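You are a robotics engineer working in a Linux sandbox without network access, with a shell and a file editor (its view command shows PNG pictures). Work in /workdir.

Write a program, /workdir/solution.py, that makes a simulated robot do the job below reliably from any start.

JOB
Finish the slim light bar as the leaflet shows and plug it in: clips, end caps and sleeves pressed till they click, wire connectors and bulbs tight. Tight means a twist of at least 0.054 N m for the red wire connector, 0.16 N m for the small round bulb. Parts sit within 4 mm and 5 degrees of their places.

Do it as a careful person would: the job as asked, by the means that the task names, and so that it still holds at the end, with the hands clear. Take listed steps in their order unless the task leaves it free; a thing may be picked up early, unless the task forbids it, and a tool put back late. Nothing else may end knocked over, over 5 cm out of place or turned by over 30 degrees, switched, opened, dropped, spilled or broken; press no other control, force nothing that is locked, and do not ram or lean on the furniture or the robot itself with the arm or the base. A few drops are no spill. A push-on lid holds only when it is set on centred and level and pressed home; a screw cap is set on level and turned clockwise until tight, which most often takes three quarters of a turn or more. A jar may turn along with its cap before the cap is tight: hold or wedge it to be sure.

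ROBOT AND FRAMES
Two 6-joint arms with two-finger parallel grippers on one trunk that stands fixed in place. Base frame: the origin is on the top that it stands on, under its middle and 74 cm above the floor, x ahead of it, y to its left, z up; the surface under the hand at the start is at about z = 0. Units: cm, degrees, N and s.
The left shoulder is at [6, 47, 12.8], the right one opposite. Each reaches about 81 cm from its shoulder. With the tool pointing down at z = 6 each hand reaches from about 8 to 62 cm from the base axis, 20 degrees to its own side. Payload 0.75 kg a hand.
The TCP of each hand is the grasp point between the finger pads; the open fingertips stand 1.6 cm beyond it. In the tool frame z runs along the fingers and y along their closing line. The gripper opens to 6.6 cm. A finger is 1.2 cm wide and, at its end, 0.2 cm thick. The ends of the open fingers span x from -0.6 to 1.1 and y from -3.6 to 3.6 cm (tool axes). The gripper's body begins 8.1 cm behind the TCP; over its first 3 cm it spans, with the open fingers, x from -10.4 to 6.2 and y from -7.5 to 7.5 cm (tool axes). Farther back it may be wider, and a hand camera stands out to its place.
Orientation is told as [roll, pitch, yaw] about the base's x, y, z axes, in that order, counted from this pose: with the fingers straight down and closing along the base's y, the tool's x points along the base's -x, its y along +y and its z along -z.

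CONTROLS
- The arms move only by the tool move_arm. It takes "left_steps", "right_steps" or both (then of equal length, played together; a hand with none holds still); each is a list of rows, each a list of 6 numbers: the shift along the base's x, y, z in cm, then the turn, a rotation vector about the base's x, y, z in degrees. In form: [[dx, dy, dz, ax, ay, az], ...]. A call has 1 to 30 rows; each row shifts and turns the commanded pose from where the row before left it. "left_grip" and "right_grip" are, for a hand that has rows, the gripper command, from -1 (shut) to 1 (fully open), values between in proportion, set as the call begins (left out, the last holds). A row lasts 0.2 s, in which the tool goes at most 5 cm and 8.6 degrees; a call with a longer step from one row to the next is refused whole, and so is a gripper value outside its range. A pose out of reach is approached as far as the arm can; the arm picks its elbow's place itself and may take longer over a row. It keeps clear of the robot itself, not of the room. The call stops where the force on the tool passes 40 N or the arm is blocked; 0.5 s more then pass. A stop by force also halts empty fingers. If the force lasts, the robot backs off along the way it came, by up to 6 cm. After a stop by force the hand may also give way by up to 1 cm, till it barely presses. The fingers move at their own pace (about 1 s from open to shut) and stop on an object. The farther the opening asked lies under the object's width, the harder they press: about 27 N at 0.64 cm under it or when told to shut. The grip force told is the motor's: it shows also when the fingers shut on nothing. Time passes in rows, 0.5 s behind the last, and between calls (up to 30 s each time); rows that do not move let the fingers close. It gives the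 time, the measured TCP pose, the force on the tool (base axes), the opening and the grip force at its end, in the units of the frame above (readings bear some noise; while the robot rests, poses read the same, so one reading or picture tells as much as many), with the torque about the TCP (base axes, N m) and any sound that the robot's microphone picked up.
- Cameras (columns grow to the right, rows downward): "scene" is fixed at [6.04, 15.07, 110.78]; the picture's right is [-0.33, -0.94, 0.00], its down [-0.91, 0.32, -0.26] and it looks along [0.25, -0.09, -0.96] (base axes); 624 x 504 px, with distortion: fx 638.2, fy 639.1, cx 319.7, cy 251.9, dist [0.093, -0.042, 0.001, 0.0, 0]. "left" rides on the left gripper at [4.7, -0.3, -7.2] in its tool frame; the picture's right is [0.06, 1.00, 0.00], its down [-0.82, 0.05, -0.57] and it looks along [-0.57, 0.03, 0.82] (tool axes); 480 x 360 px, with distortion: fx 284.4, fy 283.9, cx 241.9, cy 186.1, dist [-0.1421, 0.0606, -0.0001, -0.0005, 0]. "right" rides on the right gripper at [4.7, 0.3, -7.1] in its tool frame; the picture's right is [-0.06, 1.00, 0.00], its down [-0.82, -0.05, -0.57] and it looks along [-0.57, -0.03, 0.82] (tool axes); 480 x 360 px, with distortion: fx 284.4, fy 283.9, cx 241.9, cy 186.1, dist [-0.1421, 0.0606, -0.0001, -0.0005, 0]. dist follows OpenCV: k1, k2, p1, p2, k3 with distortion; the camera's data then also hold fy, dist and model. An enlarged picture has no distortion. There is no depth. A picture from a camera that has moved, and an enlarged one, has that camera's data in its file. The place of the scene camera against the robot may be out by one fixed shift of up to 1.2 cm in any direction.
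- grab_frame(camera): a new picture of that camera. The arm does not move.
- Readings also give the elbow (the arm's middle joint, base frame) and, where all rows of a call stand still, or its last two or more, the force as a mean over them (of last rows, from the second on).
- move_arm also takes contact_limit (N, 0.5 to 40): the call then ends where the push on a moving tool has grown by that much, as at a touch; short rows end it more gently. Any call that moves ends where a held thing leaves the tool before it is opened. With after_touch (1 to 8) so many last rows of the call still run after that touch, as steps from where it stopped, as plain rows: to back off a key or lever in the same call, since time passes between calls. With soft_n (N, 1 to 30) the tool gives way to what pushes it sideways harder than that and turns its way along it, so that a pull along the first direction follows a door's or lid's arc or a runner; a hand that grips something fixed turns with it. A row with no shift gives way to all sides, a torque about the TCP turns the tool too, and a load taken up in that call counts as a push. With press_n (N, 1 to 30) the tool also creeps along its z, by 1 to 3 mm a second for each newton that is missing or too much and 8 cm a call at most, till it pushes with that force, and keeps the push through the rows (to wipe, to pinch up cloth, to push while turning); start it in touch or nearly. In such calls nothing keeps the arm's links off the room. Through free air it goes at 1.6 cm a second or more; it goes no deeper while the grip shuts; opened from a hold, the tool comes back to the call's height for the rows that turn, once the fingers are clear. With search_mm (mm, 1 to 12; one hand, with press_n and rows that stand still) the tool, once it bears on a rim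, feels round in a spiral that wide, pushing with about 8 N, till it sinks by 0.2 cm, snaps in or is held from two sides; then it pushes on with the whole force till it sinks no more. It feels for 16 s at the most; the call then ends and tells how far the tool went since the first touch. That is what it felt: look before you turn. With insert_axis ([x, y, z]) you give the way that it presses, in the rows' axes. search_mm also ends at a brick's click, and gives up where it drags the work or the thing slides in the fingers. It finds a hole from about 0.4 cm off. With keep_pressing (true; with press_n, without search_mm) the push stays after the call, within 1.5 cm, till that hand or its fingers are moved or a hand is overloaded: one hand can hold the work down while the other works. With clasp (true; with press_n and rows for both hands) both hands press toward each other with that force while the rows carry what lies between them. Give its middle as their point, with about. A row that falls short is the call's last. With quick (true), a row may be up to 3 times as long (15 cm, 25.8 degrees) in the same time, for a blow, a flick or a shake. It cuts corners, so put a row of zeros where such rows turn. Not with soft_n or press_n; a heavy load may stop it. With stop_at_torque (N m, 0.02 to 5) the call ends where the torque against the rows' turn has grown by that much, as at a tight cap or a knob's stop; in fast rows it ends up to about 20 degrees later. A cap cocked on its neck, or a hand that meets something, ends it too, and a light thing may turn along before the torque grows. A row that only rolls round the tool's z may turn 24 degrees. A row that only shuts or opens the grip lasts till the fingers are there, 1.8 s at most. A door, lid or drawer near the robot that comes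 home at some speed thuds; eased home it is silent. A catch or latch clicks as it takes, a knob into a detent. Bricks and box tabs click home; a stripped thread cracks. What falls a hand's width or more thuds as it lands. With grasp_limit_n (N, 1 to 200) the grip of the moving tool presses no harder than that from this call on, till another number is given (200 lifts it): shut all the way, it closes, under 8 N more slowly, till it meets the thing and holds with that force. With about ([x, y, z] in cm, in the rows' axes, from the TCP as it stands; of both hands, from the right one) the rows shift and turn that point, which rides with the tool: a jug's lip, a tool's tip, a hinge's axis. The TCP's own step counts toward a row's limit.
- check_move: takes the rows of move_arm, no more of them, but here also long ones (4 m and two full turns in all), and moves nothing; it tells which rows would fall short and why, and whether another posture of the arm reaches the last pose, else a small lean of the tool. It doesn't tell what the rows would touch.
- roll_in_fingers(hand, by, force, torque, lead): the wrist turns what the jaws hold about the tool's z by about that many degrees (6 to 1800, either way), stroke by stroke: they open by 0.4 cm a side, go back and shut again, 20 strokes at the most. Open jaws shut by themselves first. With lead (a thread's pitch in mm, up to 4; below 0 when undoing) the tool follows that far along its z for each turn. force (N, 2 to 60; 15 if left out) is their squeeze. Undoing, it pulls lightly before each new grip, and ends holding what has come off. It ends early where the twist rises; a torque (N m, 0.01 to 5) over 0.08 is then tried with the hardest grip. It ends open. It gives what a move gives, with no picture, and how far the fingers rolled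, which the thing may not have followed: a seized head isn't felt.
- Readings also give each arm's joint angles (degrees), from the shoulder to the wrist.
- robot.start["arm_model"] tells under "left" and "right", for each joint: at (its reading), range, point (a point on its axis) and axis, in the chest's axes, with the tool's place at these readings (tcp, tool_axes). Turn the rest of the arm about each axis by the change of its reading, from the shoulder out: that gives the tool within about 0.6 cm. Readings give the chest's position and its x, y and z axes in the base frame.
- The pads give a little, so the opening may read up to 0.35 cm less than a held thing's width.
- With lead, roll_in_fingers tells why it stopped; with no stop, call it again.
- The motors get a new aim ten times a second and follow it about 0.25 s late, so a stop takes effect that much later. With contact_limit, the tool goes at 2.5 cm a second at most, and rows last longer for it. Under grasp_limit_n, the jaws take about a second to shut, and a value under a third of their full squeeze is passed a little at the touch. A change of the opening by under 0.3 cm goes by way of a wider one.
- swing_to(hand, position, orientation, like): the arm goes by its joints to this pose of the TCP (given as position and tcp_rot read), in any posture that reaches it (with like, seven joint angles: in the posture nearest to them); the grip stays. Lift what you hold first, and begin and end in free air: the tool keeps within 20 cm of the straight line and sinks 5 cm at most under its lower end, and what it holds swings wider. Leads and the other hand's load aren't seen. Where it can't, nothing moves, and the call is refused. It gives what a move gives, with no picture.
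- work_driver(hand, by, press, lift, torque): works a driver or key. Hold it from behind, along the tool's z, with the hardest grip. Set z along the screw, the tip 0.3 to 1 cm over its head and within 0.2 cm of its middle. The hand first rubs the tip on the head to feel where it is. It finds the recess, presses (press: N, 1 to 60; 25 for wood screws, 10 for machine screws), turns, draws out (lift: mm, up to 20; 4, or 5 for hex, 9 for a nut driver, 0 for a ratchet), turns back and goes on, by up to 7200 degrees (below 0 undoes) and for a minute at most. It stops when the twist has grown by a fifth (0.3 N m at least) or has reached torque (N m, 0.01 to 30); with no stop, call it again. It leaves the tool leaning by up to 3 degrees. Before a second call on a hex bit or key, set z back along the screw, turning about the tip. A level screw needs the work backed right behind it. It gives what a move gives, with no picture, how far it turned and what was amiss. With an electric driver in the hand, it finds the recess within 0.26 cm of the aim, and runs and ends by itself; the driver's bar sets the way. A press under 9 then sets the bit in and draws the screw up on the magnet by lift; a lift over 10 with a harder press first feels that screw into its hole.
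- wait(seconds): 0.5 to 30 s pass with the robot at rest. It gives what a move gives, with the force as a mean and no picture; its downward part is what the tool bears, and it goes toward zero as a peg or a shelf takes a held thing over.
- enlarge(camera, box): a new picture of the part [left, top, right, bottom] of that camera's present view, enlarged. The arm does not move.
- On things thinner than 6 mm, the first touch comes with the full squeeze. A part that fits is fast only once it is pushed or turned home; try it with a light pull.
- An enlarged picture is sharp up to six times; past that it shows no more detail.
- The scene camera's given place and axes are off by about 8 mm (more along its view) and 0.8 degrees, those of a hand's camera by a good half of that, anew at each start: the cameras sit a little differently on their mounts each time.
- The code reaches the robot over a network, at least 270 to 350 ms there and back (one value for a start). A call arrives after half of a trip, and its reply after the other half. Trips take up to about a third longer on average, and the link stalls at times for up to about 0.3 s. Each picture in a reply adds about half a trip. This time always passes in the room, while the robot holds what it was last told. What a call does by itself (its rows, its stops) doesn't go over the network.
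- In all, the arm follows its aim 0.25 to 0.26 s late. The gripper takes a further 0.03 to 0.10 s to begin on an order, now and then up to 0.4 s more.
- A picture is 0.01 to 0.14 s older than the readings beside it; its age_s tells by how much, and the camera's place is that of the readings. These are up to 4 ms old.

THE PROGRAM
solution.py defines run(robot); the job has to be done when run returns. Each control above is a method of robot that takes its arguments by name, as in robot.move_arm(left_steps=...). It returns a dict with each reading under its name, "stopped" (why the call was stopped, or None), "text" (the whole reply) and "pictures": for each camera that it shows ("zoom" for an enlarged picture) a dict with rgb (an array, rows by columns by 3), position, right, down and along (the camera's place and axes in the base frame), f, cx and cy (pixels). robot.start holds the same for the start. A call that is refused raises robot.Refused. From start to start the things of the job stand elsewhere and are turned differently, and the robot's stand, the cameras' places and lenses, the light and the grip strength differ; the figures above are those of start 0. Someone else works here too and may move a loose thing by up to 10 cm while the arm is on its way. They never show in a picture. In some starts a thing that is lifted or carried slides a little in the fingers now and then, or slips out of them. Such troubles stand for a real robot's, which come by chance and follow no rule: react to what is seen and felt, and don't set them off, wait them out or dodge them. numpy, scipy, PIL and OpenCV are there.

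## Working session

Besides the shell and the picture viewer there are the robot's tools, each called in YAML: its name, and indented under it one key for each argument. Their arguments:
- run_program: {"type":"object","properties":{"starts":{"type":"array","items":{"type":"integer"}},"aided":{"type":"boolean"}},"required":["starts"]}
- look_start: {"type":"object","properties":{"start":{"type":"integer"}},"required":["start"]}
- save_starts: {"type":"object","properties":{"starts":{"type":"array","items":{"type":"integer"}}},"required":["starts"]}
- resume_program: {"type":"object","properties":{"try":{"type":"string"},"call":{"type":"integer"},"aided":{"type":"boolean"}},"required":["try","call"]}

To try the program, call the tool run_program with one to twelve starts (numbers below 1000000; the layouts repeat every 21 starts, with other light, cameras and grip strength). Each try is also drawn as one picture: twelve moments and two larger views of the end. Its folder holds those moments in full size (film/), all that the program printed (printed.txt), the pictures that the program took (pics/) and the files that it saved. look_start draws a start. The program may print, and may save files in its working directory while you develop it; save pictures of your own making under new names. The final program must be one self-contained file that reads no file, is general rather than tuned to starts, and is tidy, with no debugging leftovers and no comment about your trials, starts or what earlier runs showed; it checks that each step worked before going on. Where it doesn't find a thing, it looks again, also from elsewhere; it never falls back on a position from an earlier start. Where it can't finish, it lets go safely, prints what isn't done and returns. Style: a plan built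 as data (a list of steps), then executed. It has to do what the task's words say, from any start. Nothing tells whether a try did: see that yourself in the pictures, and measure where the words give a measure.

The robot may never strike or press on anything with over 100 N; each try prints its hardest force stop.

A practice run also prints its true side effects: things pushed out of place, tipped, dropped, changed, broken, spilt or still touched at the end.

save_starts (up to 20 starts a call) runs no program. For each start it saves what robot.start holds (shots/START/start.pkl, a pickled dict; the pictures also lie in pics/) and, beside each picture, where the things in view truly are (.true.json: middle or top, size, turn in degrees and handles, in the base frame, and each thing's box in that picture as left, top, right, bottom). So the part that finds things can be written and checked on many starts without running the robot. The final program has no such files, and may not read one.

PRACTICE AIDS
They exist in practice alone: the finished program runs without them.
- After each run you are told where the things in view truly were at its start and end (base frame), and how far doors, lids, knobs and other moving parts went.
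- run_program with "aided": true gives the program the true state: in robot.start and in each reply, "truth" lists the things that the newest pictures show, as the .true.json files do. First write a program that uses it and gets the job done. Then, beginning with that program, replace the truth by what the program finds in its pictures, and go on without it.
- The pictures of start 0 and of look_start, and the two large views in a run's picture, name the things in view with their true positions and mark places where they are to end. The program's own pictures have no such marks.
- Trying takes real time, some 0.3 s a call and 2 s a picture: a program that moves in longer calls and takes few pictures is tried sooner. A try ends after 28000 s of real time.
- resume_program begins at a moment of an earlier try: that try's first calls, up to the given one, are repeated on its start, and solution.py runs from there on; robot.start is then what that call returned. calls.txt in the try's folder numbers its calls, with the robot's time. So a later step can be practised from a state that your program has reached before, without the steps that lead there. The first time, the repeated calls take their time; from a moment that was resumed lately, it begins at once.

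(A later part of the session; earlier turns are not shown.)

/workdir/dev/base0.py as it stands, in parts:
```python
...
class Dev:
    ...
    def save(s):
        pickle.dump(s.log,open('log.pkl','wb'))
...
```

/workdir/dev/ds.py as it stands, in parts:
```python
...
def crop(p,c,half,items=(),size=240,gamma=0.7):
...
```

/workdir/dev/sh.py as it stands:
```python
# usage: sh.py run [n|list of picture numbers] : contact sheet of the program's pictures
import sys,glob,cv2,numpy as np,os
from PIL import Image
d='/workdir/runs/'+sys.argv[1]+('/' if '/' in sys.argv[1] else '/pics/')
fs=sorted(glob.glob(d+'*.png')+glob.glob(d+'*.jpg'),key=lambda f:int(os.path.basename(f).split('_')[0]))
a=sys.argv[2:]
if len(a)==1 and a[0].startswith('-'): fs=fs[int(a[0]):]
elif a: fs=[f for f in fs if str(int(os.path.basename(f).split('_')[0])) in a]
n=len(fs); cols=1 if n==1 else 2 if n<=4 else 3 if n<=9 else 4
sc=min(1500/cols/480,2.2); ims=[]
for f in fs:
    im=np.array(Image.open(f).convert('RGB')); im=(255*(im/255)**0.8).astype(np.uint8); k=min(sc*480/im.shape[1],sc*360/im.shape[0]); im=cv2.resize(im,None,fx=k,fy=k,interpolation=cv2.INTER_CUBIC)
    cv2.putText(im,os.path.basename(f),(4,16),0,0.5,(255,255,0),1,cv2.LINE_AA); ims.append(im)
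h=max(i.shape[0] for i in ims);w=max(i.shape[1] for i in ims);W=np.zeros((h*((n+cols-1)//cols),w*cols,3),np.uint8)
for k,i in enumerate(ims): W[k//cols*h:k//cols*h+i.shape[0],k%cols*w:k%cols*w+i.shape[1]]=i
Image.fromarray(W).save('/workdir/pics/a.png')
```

```bash
cd /workdir/dev; cat 60_table.py; cat 40_models.py 45_kinds.py 55_bar.py 68_plan.py
```

```text
# ---------------------------------------------------------------- what stands on the table

@dataclass(eq=False)
class Part:
    kind: Kind
    frame: np.ndarray
    trust: float  # how well its last picture bore it out, from 0 to 1
    state: str = "loose"  # or "held", "fitted", "lost"

    @property
    def middle(self):
        return carry(self.frame, self.kind.middle)

    @property
    def model(self):
        return moved(self.kind.model, self.frame)


def disc(radius):
    return cv2.getStructuringElement(cv2.MORPH_ELLIPSE, (2 * round(radius) + 1,) * 2)


class Relief:
    """The height of things on the table, and the same widened by some margins."""
    CELL, CORNER, SHAPE = 0.2, np.array([-60, -80]), (600, 800)

    def __init__(self, model):
        self.maps = {0: np.zeros(self.SHAPE, np.float32)}
        bodies = [carry(frame, solid.corners) for solid, frame in model if isinstance(solid, Solid)]
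        for corners in sorted(bodies, key=lambda corners: corners[:, 2].max()):
            cells = ((corners[:, 1::-1] - self.CORNER[::-1]) / self.CELL).round().astype(np.int32)
            cv2.fillConvexPoly(self.maps[0], cv2.convexHull(cells), float(corners[:, 2].max()))

    def height(self, points, margin=0):
        if margin not in self.maps:
            self.maps[margin] = cv2.dilate(self.maps[0], disc(margin / self.CELL))
        cells = ((points[..., :2] - self.CORNER) / self.CELL).round().astype(int).clip(0, np.subtract(self.SHAPE, 1))
        return self.maps[margin][cells[..., 0], cells[..., 1]]

    def headroom(self, points, margin=0):
        return float((points[..., 2] - self.height(points, margin)).min())


class Table:
    """All that is known to stand on the table, in the bar's frame."""
    CELL = 0.4

    def __init__(self, base, shoulders):
        self.base = base  # the robot's base
        feet = [Round(x, y, z, radius, weight=0) for x, y, _ in shoulders
                for z, radius in (((0, 2.5), 11.5), ((0, 16), 8.5))]
        self.robot = placed(feet + [Round(0, 0, (0, 8), 6, weight=0), Round(0, 0, (0, 90), 3, weight=0)], base)
        self.fixtures = []  # a model of the leaflet and of heaps
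        self.parts = []
        self.floors = Relief(placed([BOARD[0], FRAME[0]]))
        xs, ys = np.arange(-4, 76, self.CELL), np.arange(-62, 62, self.CELL)
        self.grid = np.dstack(np.meshgrid(xs, ys, indexing="ij")) + base[:2, 3]
        self.ground = self.floors.height(self.grid)
        self.clutter = np.zeros(self.ground.shape, bool)

    def of(self, kind, state):
        return [part for part in self.parts if part.kind is kind and part.state == state]

    def missing(self, kind):
        return kind.count - sum(part.kind is kind for part in self.parts)

    def things(self, without=()):
        """A model of everything but the bar and its board."""
        parts = [part for part in self.parts if part.state != "held" and part not in without]
        return self.robot + self.fixtures + [item for part in parts for item in part.model]

    def model(self, without=()):
        return placed(BOARD + FRAME + CHANNEL) + self.things(without)

    def find_leaflet(self, pictures):
        sights = [(picture, picture.camera) for picture in pictures]
        fits = [fit_model(sights, LEAFLET, pose((19, y, 0)), np.diag([1.2, 2.5, 0.01, 0.01, 0.3, 2]), count=1)
                for y in range(-16, 17, 8)]
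        self.fixtures += placed(LEAFLET_ROOM, max(fits, key=lambda fit: fit.quality).frame)

    def vote(self, pictures, colour, level, others=()):
        """For each cell of the table, how far the pictures agree on this colour at this height over it."""
        total, weight = 0, 0.25
        for picture in pictures:
            free = ~picture.covered(others, inverse(picture.camera), 1)
            found, seen = from_above(picture, np.dstack([picture.colour(colour), free]), self.grid, self.ground + level)
            near = seen * found[..., 1] * 15 / np.linalg.norm(self.grid - picture.camera[:2, 3], axis=2).clip(15)
            total, weight = total + near * found[..., 0], weight + near
        return np.float32(total / weight)

    def find_clutter(self, pictures):
        """Big patches that are not bare table: a cloth, the floor beyond the edge."""
        covered = np.uint8((self.vote(pictures, "bare", 0) < 0.2) & (self.ground == 0))
        self.clutter = cv2.dilate(cv2.erode(covered, disc(4.5 / self.CELL)), disc(5.5 / self.CELL)) > 0
        cloth = np.uint8(self.clutter & (self.vote(pictures, "yellow", 4) > 0.4))
        count, patches = cv2.connectedComponents(cv2.morphologyEx(cloth, cv2.MORPH_CLOSE, disc(1 / self.CELL)))
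        for cells in (self.grid[patches == patch] for patch in range(1, count)):
            if len(cells) * self.CELL ** 2 > 50:
                rim = cells[ConvexHull(cells).vertices]
                self.fixtures += placed([Solid([(x, y, z) for x, y in rim for z in (0, 7)], 0)])

    def likely_spots(self, kind, pictures, others, count):
        """Where the pictures agree on a patch of the part's colour and size, as (x, y, yaw)."""
        share = self.vote(pictures, kind.colour, carry(kind.resting(0, 0, 0), kind.middle)[2], others) * ~self.clutter
        halves = {COVER: (2.9, 23.2), BULB: (2.3, 2.3), SLEEVE: (2.9, 2.9), CAP: (1.6, 1.6)}
        half = np.array(halves.get(kind, (0.8, 0.8)))
        reach = np.arange(-round((half.max() + 3) / self.CELL), round((half.max() + 3) / self.CELL) + 1) * self.CELL
        around = np.dstack(np.meshgrid(reach, reach, indexing="ij"))
        yaws = np.arange(-90, 90, 3) if kind is COVER else [0]
        scores = []
        for yaw in yaws:
            outside = ((np.abs(around @ turn_z(yaw)[:2, :2]) - half).max(2) if kind is COVER
                       else np.linalg.norm(around, axis=2) - half[0])
            inner = (outside <= 0) & (outside > (-1.1 if kind is SLEEVE else -9))
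            rim = (outside > 1) & (outside < 2.5) | (outside < -1.7) & (kind is SLEEVE)
            pattern = inner / inner.sum() - rim / rim.sum()
            scores.append(cv2.filter2D(share, -1, pattern, borderType=cv2.BORDER_CONSTANT))
        score, yaw = np.max(scores, 0), np.take(yaws, np.argmax(scores, 0))
        spots = []
        while len(spots) < count and score.max() > 0.05:
            best = np.unravel_index(score.argmax(), score.shape)
            spots.append((*self.grid[best], yaw[best]))
            score[np.linalg.norm(self.grid - self.grid[best], axis=2) < half[0] + 1.6] = 0
        return spots

    def leeway(self, kind, frame, shift, spin):
        """A basis for how a part may lie off this resting pose: more if it lies across an edge."""
        points = carry(frame, kind.points)
        foot = points[points[:, 2] < points[:, 2].min() + 1]
        step = self.floors.height(foot, 0.4).max() > self.floors.height(foot).min()
        lying = kind.turns == 0 and frame[2, 2] < 0.7
        slender = kind in (BULB, CONNECTOR) and not lying  # it would fall over if it leant
        tilt = 9 if step and not slender else 5 if lying else 0.6
        tilts = (min(tilt, 1.5), tilt) if kind is COVER else (tilt, tilt)
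        spread = np.diag([shift, shift, 0.3 if step else 0.07, *tilts, spin if kind.turns or lying else 0.01])
        return adjoint(inverse(frame) @ pose(carry(frame, kind.middle))) @ spread

    def judge(self, kind, pictures, others, guess, shift=0.4, spin=8):
        """Fits a part near the guess. Gives it with how far it is to be believed."""
        place = carry(guess, kind.middle)
        others = [(solid, frame) for solid, frame in others
                  if length(carry(frame, solid.centre) - place) < (solid.radius or 0) + kind.radius + 12]
        fit = fit_model([(picture, picture.camera) for picture in pictures], kind.model, guess,
                        self.leeway(kind, guess, shift, spin), others, count=1)
        inside, spill, area = 0, 0, 5
        for picture in pictures:
            in_camera, eye = inverse(picture.camera), picture.camera[:3, 3]
            around = round(1.5 * picture.focus[0] / length(eye - place))
            own, near, far = (picture.covered(kind.model, in_camera @ fit.frame, margin) & (picture.clear() > 0)
                              for margin in (0, 2, around))
            nearer = [item for item in others if hidden([item], carry(fit.frame, kind.points), eye, -0.1).any()]
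            own, far = own & ~picture.covered(nearer, in_camera, 1), far & ~picture.covered(others, in_camera, 1)
            colour = picture.colour(kind.colour)
            inside, spill, area = inside + colour[own].sum(), spill + colour[far & ~near].sum(), area + own.sum()
        match = min(inside / area / (0.3 if kind is SLEEVE else 0.6), 1) ** 0.5 * (1 - min(0.7 * spill / area, 0.5))
        within_cover = sum(solid.holds(carry(inverse(frame) @ fit.frame, kind.points), 0.1).mean()
                           for solid, frame in others if solid is COVER.solids[0])
        trust = fit.quality * match * fit.support / (fit.support + 2.4) - 0.003 * fit.strain ** 2 - 3 * within_cover
        return Part(kind, fit.frame, trust)

    def identify(self, kind, pictures, others, spot):
        """The best fit of a part near this spot, over all its ways to lie."""
        place = np.array([*spot[:2], float(self.floors.height(np.array(spot[:2])))])
        pictures = sorted((p for p in pictures if p.sees(place + kind.middle, others) or kind is COVER),
                          key=lambda p: length(p.camera[:3, 3] - place))[:6 if kind is COVER else 3]
        parts = []
        for rest, rotation in enumerate(kind.rests):
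            upright = turn(rotation)[2, 2] ** 2 > 0.9
            yaws = ([spot[2]] if kind is COVER else [0] if upright and not kind.turns
                    else range(0, 180 if upright else 360, 20))
            guesses = [slide(pictures, kind, kind.resting(*place, yaw, rest)) for yaw in yaws]
            for rank, (_, guess) in enumerate(sorted(guesses, key=lambda item: -item[0])):
                if rank < (2 if upright else 3) or 0.3 < max(part.trust for part in parts) < 0.55:
                    parts.append(self.judge(kind, pictures, others, guess, spin=2 if kind is COVER else 8))
                    parts[-1].trust -= 0.02 if rest else 0
        self.last_all = parts
        best = max(parts, key=lambda part: part.trust)
        best.trust = best.trust if len(pictures) > 1 else min(best.trust, 0.45)  # one picture may mislead
        return best

    def find(self, kind, pictures):
        """Adds the parts of this kind that are not known yet, as far as the pictures show them."""
        wanted = self.missing(kind)
        others, found = self.model()[1:], []
        for spot in self.likely_spots(kind, pictures, others, wanted + 4):
            if sum(part.trust > 0.55 for part in found) < wanted:
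                part = self.identify(kind, pictures, others, spot)
                if all(length(part.middle - other.middle) > min(kind.radius, 3) for other in found):
                    found.append(part)
        found.sort(key=lambda part: -part.trust)
        self.last = found
        self.parts += [part for part in found[:wanted] if part.trust > 0.4]


def slide(pictures, kind, guess):
    """Slides a part over the table to where its outline best meets the edges: the score and that pose."""
    steps = np.linspace(-1, 1, 11) * np.clip(0.6 * kind.radius, 0.8, 2.5)
    shifts = np.array(list(product(steps, steps)))
    score = np.zeros(len(shifts))
    for picture in pictures:
        in_camera = inverse(picture.camera) @ guess
        outline = Outline(picture, kind.model, in_camera, spacing=3)
        if len(outline.points):
            pixels, normals, rates = outline.linearised(in_camera, np.r_[guess[:2, :3].T, np.zeros((3, 2))])
            blur = int(np.clip(0.7 * np.abs(rates).max() * (steps[1] - steps[0]), 1, 5))
            found = sampled(picture.directions(blur), pixels + np.einsum("nik,hk->hni", rates, shifts))
            doubled = np.c_[normals[:, 0] ** 2 - normals[:, 1] ** 2, 2 * normals.prod(1)]
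            score += np.einsum("hnk,nk,n->h", found, doubled, outline.weights) / (outline.weights.sum() + 10)
    return score.max(), shifted(guess, (*shifts[score.argmax()], 0))


# ---------------------------------------------------------------- the kit and the fingers

# The bar's frame lies on the table under the channel's middle; y runs along it, away from the outlet.
BOARD_TOP, PLINTH_TOP, PLATE_TOP, SEAT_TOP, SOCKET_TOP, OUTLET_TOP = 0.92, 2.09, 2.33, 2.77, 7.9, 5.08
SOCKETS = (17.25, 5.75, -5.75, -17.25)
SEATS = (0.0, -21.21)
WIRES = (11.5, -11.5)
ENDS = (24.15, -24.15)
OUTLET = np.array([0.4, -31.82, OUTLET_TOP])
RINGS = (2.2, 10.5, 18.8, 27.1)


def span(middle, half):
    return middle - half, middle + half


BOARD = [box((-14.46, 15.45), (-39.96, 35.92), (0, BOARD_TOP)),
         *(Round(9.99, y, (BOARD_TOP, 2.29), 1.89) for y in RINGS),
         *(Mark([(9.99, y, 2.29)], 1.36) for y in RINGS)]
FRAME = [box(span(0, 3.38), (-35, 26.18), (BOARD_TOP, PLINTH_TOP)),
         box(span(OUTLET[0], 2.66), span(OUTLET[1], 2.66), (PLINTH_TOP, OUTLET_TOP)),
         rectangle(span(OUTLET[0], 1.8), span(OUTLET[1], 1.8), OUTLET_TOP, 2),
         Mark([OUTLET - 1.085 * X], 0.22, 2),
         *(rectangle(span(OUTLET[0], 0.385), span(OUTLET[1] + y, 0.115), OUTLET_TOP, 2) for y in (-0.635, 0.635)),
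         *(Round(0, y, (PLATE_TOP, SOCKET_TOP), 1.685, weight=2) for y in SOCKETS),
         *(Mark([(0, y, SOCKET_TOP)], 1.48, 2) for y in SOCKETS)]
CHANNEL = [rectangle(span(0, 2.53), span(0, 24.98), PLATE_TOP, 0.5),
           *(box(span(x, 0.05), span(0, 23.05), (PLATE_TOP, 3.05), 0) for x in (-2.53, 2.53)),
           *(Round(x, y, (PLATE_TOP, 3.32), 0.295) for x in (-1.7, 1.7) for y in ENDS),
           *(box(span(x, 0.125), span(y, 1.03), (PLATE_TOP, SEAT_TOP)) for x in (-1.362, 1.362) for y in SEATS),
           *(box(span(x, 0.36), span(y + d, 0.133), (PLATE_TOP, SEAT_TOP))
             for x in (-0.875, 0.875) for y in SEATS for d in (-0.896, 0.896))]

# A finger in the tool's frame, with the gripper shut.
FINGER = np.array([(0.84, 0, 1.55), (0.84, 0.15, 1.55), (-0.15, 0, 1.55), (-0.15, 0.15, 1.55),
                   (1.95, 0.56, -4.1), (1.95, 2.71, -4.1), (-2.2, 0.56, -4.1), (-2.2, 2.71, -4.1)])
PAD_X = 0.3  # the pads' middle lies so far toward the camera
FINGERS = {side: Solid(FINGER * (1, side, 1)) for side in (-1, 1)}
KNUCKLES = {side: box((-3, 2.75), (0.56 * side, 3.6 * side), (-6.5, -4.1), 0) for side in (-1, 1)}


def fingers(gap):
    return [(part[side], pose((0, side * gap / 2, 0))) for side in (-1, 1) for part in (FINGERS, KNUCKLES)]


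def finger_outline(gap):
    """The fingers' edges that stand against the background in the hand's camera."""
    lines = [FINGER[[1, 5]], FINGER[[0, 2, 6]]]
    return placed([Mark((line + (0, gap / 2, 0)) * (1, side, 1)) for line in lines for side in (-1, 1)])


BODY = np.vstack([solid.skin for solid in (box((-3.6, 3.6), (-7.5, 7.5), (-11.1, -8.1)),
                                           box((-10.4, 6.2), (-3.2, 3.2), (-13, -8.1)),
                                           box((3.2, 6.2), (-2.2, 2.2), (-8.1, -6.9)),
                                           box((-4, 4), (-4, 4), (-23, -11)))])
SIGHT = np.linspace((4.7, 0, -7.2), (1.8, 0, -0.5), 10)  # the way from the camera toward the fingertips


@lru_cache(maxsize=50)
def hand_points(gap):
    return np.vstack([BODY] + [carry(frame, solid.skin) for solid, frame in fingers(gap)])


@dataclass(eq=False)
class Kind:
    """A kind of part. Its frame lies in the middle of its foot, with z up when it is fitted."""
    name: str
    count: int
    solids: list
    colour: str
    turns: int  # how many of its turns about z look alike; 0 if it is round
    rests: list  # the turns in which it may lie on the table, the usual one first
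    grips: list  # (turn of the hand from closing along y, point of touch, width there, its z in the tool's frame)

    def __post_init__(self):
        self.model = placed(self.solids)
        self.points = np.vstack([solid.skin for solid in self.solids])
        bodies = [solid for solid in self.solids if isinstance(solid, Solid)]
        self.middle = np.average([body.centre for body in bodies], 0, [body.hull.volume for body in bodies]) * Z
        self.radius = np.linalg.norm(self.points - self.middle, axis=1).max()

    def resting(self, x, y, ground, yaw=0, rest=0):
        rotation = turn_z(yaw) @ turn(self.rests[rest])
        lowest = ((self.points - self.middle) @ rotation[2]).min()
        return pose((x, y, ground - lowest), rotation) @ pose(-self.middle)


UPRIGHT, FLAT, ON_END, ACROSS = (0, 0, 0), (90, 0, 0), (0, 90, 0), (0, 0, 90)
PEERING = (0, -20, 0)  # the camera then sees past a bulb's globe to its screw
CLIP = Kind("clip", 2, [box(span(0, 1.19), span(0, 0.69), (0.63, 1.9)),
                        *(box((0.41 * side, 1.16 * side), span(0, 0.66), (0, 0.63)) for side in (-1, 1))],
            "yellow", 2, [UPRIGHT, FLAT, ON_END], [(ACROSS, 1.35 * Z, 2.4, 0.95), (UPRIGHT, 1.35 * Z, 1.4, 0.95)])
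CONNECTOR = Kind("connector", 2, [Round(0, 0, (0, 0.8), 0.67, 0.66, rims=(True, False)),
                                  Round(0, 0, (0.8, 2.22), 0.68, 0.465, weight=0.4, rims=(False, False)),
                                  Round(0, 0, (2.22, 2.4), 0.42, 0.338, rims=(False, True))],
                 "red", 0, [UPRIGHT, (95, 0, 0)], [(UPRIGHT, 0.9 * Z, 1.3, 0.9)])
CAP = Kind("end cap", 2, [box(span(0, 2.89), span(0, 0.79), (1.5, 3.6)), box(span(0, 0.5), span(0, 0.79), (0.73, 1.5)),
                          *(box((0.5 * side, 2.89 * side), span(0, 0.79), (0, 1.5)) for side in (-1, 1))],
           "grey", 2, [UPRIGHT, FLAT],
           [(UPRIGHT, 2.4 * Z, 1.6, 0.3), (ACROSS, 2.4 * Z, 5.8, 0.3), (FLAT, (1.1, 0, 1.8), 3.6, 0.9)])
COVER = Kind("cover", 1, [box(span(0, 2.9), span(0, 23.19), (0, 3.6)),
                          *(Mark([(0, y, 3.601)], 1.88, 2) for y in SOCKETS)],
             "brass", 2, [UPRIGHT], [(ACROSS, 2.3 * Z, 5.8, 0.3)])
SLEEVE = Kind("sleeve", 4, [Tube(0, 0, (0, 2.19), 2.475)], "yellow", 0, [UPRIGHT], [(UPRIGHT, 1.4 * Z, 4.95, 0.8)])
BULB = Kind("bulb", 4, [Ball((0, 0, 5.31), 2.58), Round(0, 0, (0.24, 2.14), 1.255, rims=(True, False)),
                        Round(0, 0, (2.14, 3.4), 1.21, 1.74), Round(0, 0, (0, 0.24), 0.5, weight=0)],
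            "grey", 0, [UPRIGHT, (78, 0, 0)], [(PEERING, 5.31 * Z, 5.16, 0.3)])
PLUG = Kind("plug", 1, [Pebble(span(0, 0.85), span(0, 1.235), (1.59, 1.88), 0.08),
                        Pebble(span(0, 0.75), span(0, 1.145), (1.6, 3.48), 0.28),
                        Pebble(span(0, 0.53), span(0, 0.77), (3.2, 4.98), 0.17),
                        *(Pebble(span(0, 0.62), span(0, 0.87), span(z, 0.08), 0.06, 24) for z in (3.88, 4.23, 4.58)),
                        *(Pebble(span(0, 0.31), span(y, 0.06), (0, 1.65), 0.03) for y in (-0.637, 0.637))],
            "grey", 2, [ON_END], [(UPRIGHT, 2.65 * Z, 2.24, 1.0)])
KINDS = (COVER, BULB, SLEEVE, PLUG, CAP, CLIP, CONNECTOR)  # the big ones hide the small ones, so they are sought first

# The leaflet leans back from its lower edge, on a stand.
LEAFLET = placed([Solid([(x + d, y, z) for d in (0, 0.1) for y in (-21, 21) for x, z in ((0, 0.1), (14.7, 25.8))])])
LEAFLET_ROOM = [box((x, 26), span(0, 21.2), (0, min(1.76 * (x + 1.5), 26)), 0) for x in np.arange(0, 15, 1.5)]


# ---------------------------------------------------------------- finding the bar

def from_above(picture, image, grid, height):
    """The image as it lies on a surface over this grid of (x, y), and where the picture shows that surface."""
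    points = carry(inverse(picture.camera), np.dstack([grid, np.broadcast_to(height, grid.shape[:2])]))
    pixels = picture.project(points)
    return sampled(image, pixels), picture.shows(points) & (sampled(picture.clear(), pixels) > 0.5)


def surface_tints(pictures):
    """The chroma of the wood and of the board in the pictures of one camera."""
    grid = np.dstack(np.meshgrid(np.arange(-28.0, 17), np.arange(-44.0, 45), indexing="ij"))
    on_board = np.all((grid > BOARD[0].corners.min(0)[:2]) & (grid < BOARD[0].corners.max(0)[:2]), -1)
    views = [from_above(picture, picture.chroma(), grid, BOARD_TOP * on_board) for picture in pictures]
    return [np.median(np.vstack([chroma[seen & where] for chroma, seen in views]), 0)
            for where in (~on_board, on_board & (grid[..., 0] > 4))]


def rough_bar(pictures):
    """The bar's frame in the robot's base: where its board covers the most blue."""
    xs, ys = np.arange(0.0, 75), np.arange(-65.0, 65)
    total, count = 0, 0
    for picture in pictures:
        blue = (picture.smooth[..., 2] - picture.smooth[..., 0]) / (picture.smooth.sum(2) + 30)
        blue, seen = from_above(picture, blue, np.dstack(np.meshgrid(xs, ys, indexing="ij")), BOARD_TOP)
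        total, count = total + blue * seen, count + seen
    blue = total / np.maximum(count, 1)
    low, high = np.percentile(blue[count > 0], (25, 92))
    blue = np.clip((blue - low) / (high - low) - 0.4, -0.4, 0.6) * (count > 0)
    grid = np.dstack(np.meshgrid(np.arange(-30.0, 31), np.arange(-50.0, 51), indexing="ij"))
    best = []
    for yaw in range(-10, 11):
        own = grid @ turn_z(yaw)[:2, :2]
        inside = np.all((own > BOARD[0].corners.min(0)[:2]) & (own < BOARD[0].corners.max(0)[:2]), -1)
        score = cv2.filter2D(blue, -1, inside / inside.sum(), borderType=cv2.BORDER_CONSTANT)
        i, j = np.unravel_index(score.argmax(), score.shape)
        best.append((score[i, j] - 0.0005 * yaw ** 2, xs[i], ys[j], yaw))
    _, x, y, yaw = max(best)
    return pose((x, y, 0), turn_z(yaw))


# ---------------------------------------------------------------- the plan

@dataclass(frozen=True)
class Thread:
    pitch: float
    run: float  # degrees that it takes, about, to screw it down
    squeeze: float  # the grip for turning; it slips before the thread can come to harm
    torque: float  # N m that count as tight


@dataclass(frozen=True)
class Step:
    kind: Kind
    place: tuple  # where the part's foot is once it has been pushed home
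    entry: float  # how far over that place it first meets the bar
    pushes: tuple = ()  # the forces that are tried in turn whenever it does not go on
    clicks: bool = False
    thread: Thread = None

    def __str__(self):
        return f"the {self.kind.name} at {self.place[1]:.0f} cm along the bar"


FIRM, LIGHT = (0, 4, 9, 14, 18, 24), (0, 0, 3, 6)
PLAN = [*(Step(CLIP, (0, y, PLATE_TOP), 0.45, FIRM, clicks=True) for y in SEATS),
        *(Step(CONNECTOR, (0, y, 3.4), 0.85, LIGHT, thread=Thread(0.2, 735, 20, 0.054)) for y in WIRES),
        *(Step(CAP, (0, y, PLATE_TOP), 1.0, FIRM, clicks=True) for y in ENDS),
        Step(COVER, (0, 0, PLINTH_TOP), 3.84),
        *(Step(SLEEVE, (0, y, 5.7), 2.2, FIRM, clicks=True) for y in SOCKETS),
        *(Step(BULB, (0, y, 6.2), 1.7, LIGHT, thread=Thread(0.36, 715, 16, 0.16)) for y in SOCKETS[::-1]),
        Step(PLUG, tuple(OUTLET - 1.6 * Z), 1.6, FIRM, clicks=True)]
```

```bash
cd /workdir/dev; python3 sh.py 057_start20 004 009 023 028 031 033 036 40 298 301 306 308; cp ../pics/a.png ../pics/b.png;  python3 sh.py 057_start20 4 9 23 28 31 33 36 40 298 301 306 308; cp ../pics/a.png ../pics/b.png; python3 sh.py 057_start20 310 312 314 316 319 321 323 325 335 339 342 346
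```

```text
(no output)
```

View /workdir/pics/b.png

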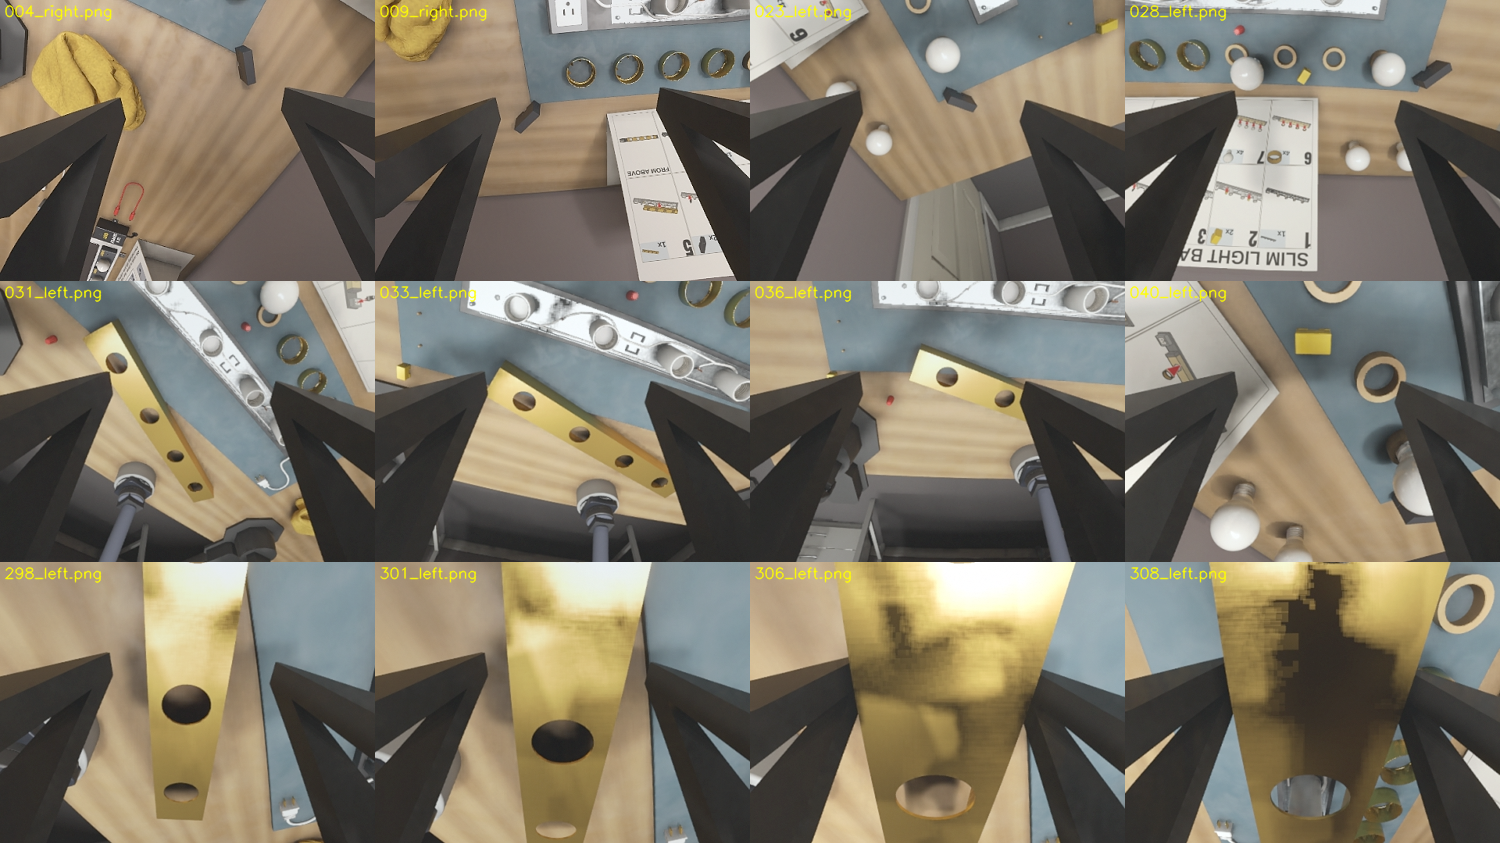

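View /workdir/pics/a.png

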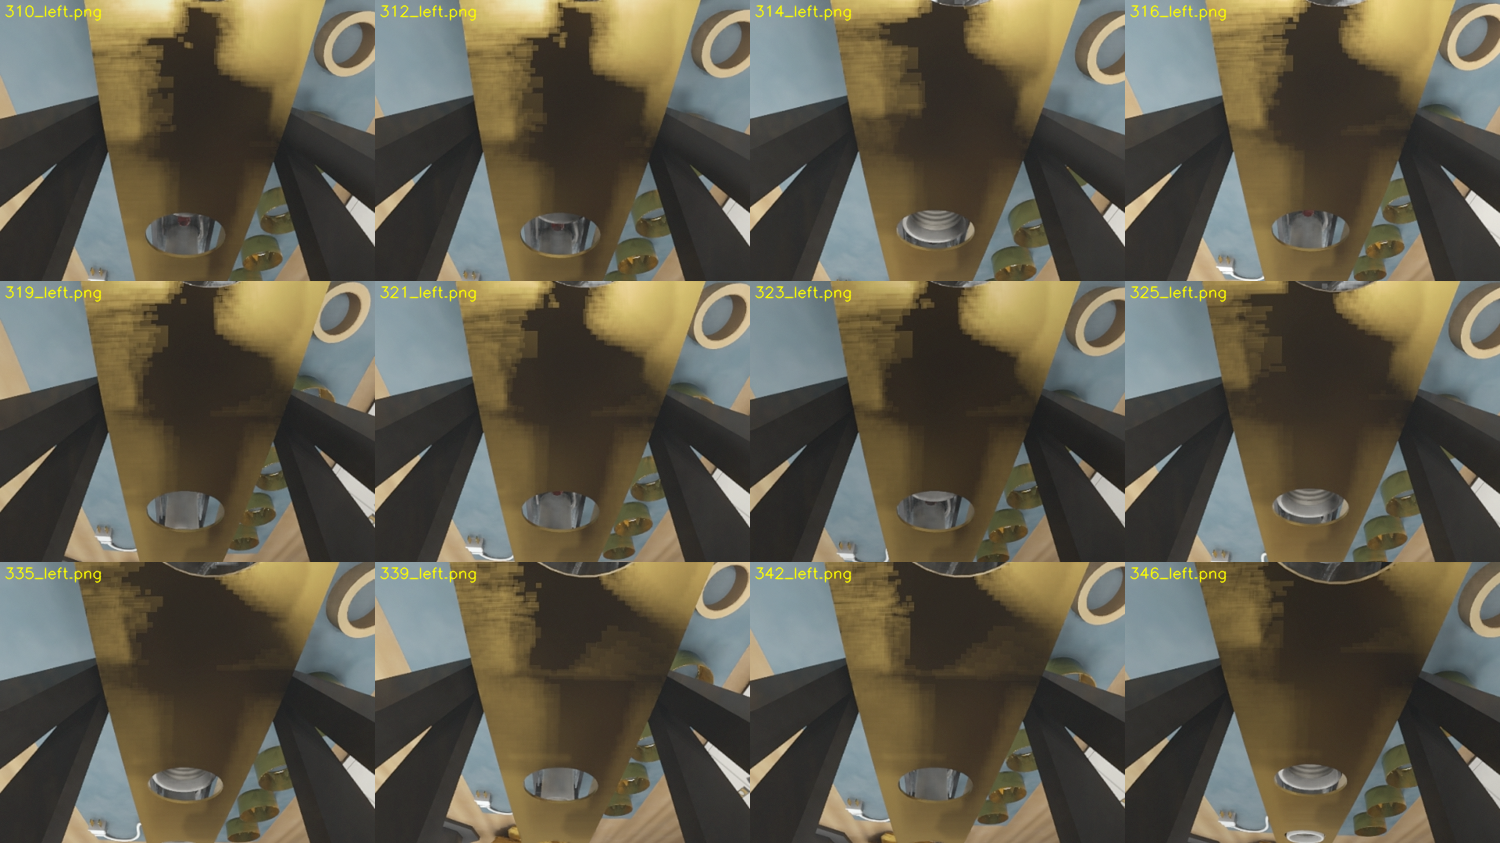

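```bash
cd /workdir/dev; python3 - <<'E'
from PIL import Image
import glob
fs=sorted(glob.glob('../runs/057_start20/film/*.png'))
print(Image.open(fs[0]).size)
W=Image.new('RGB',(1600,1200))
for k,f in enumerate(fs):
    im=Image.open(f); w,h=im.size
    im=im.crop((int(w*.2),int(h*.25),int(w*.7),int(h*.75))).resize((400,400),Image.LANCZOS)
    W.paste(im,(k%4*400,k//4*400))
W.save('../pics/b.png')
E
python3 sh.py 057_start20 544 546 548 567 569 571 573 575 577
```

```text
(640, 400)
```

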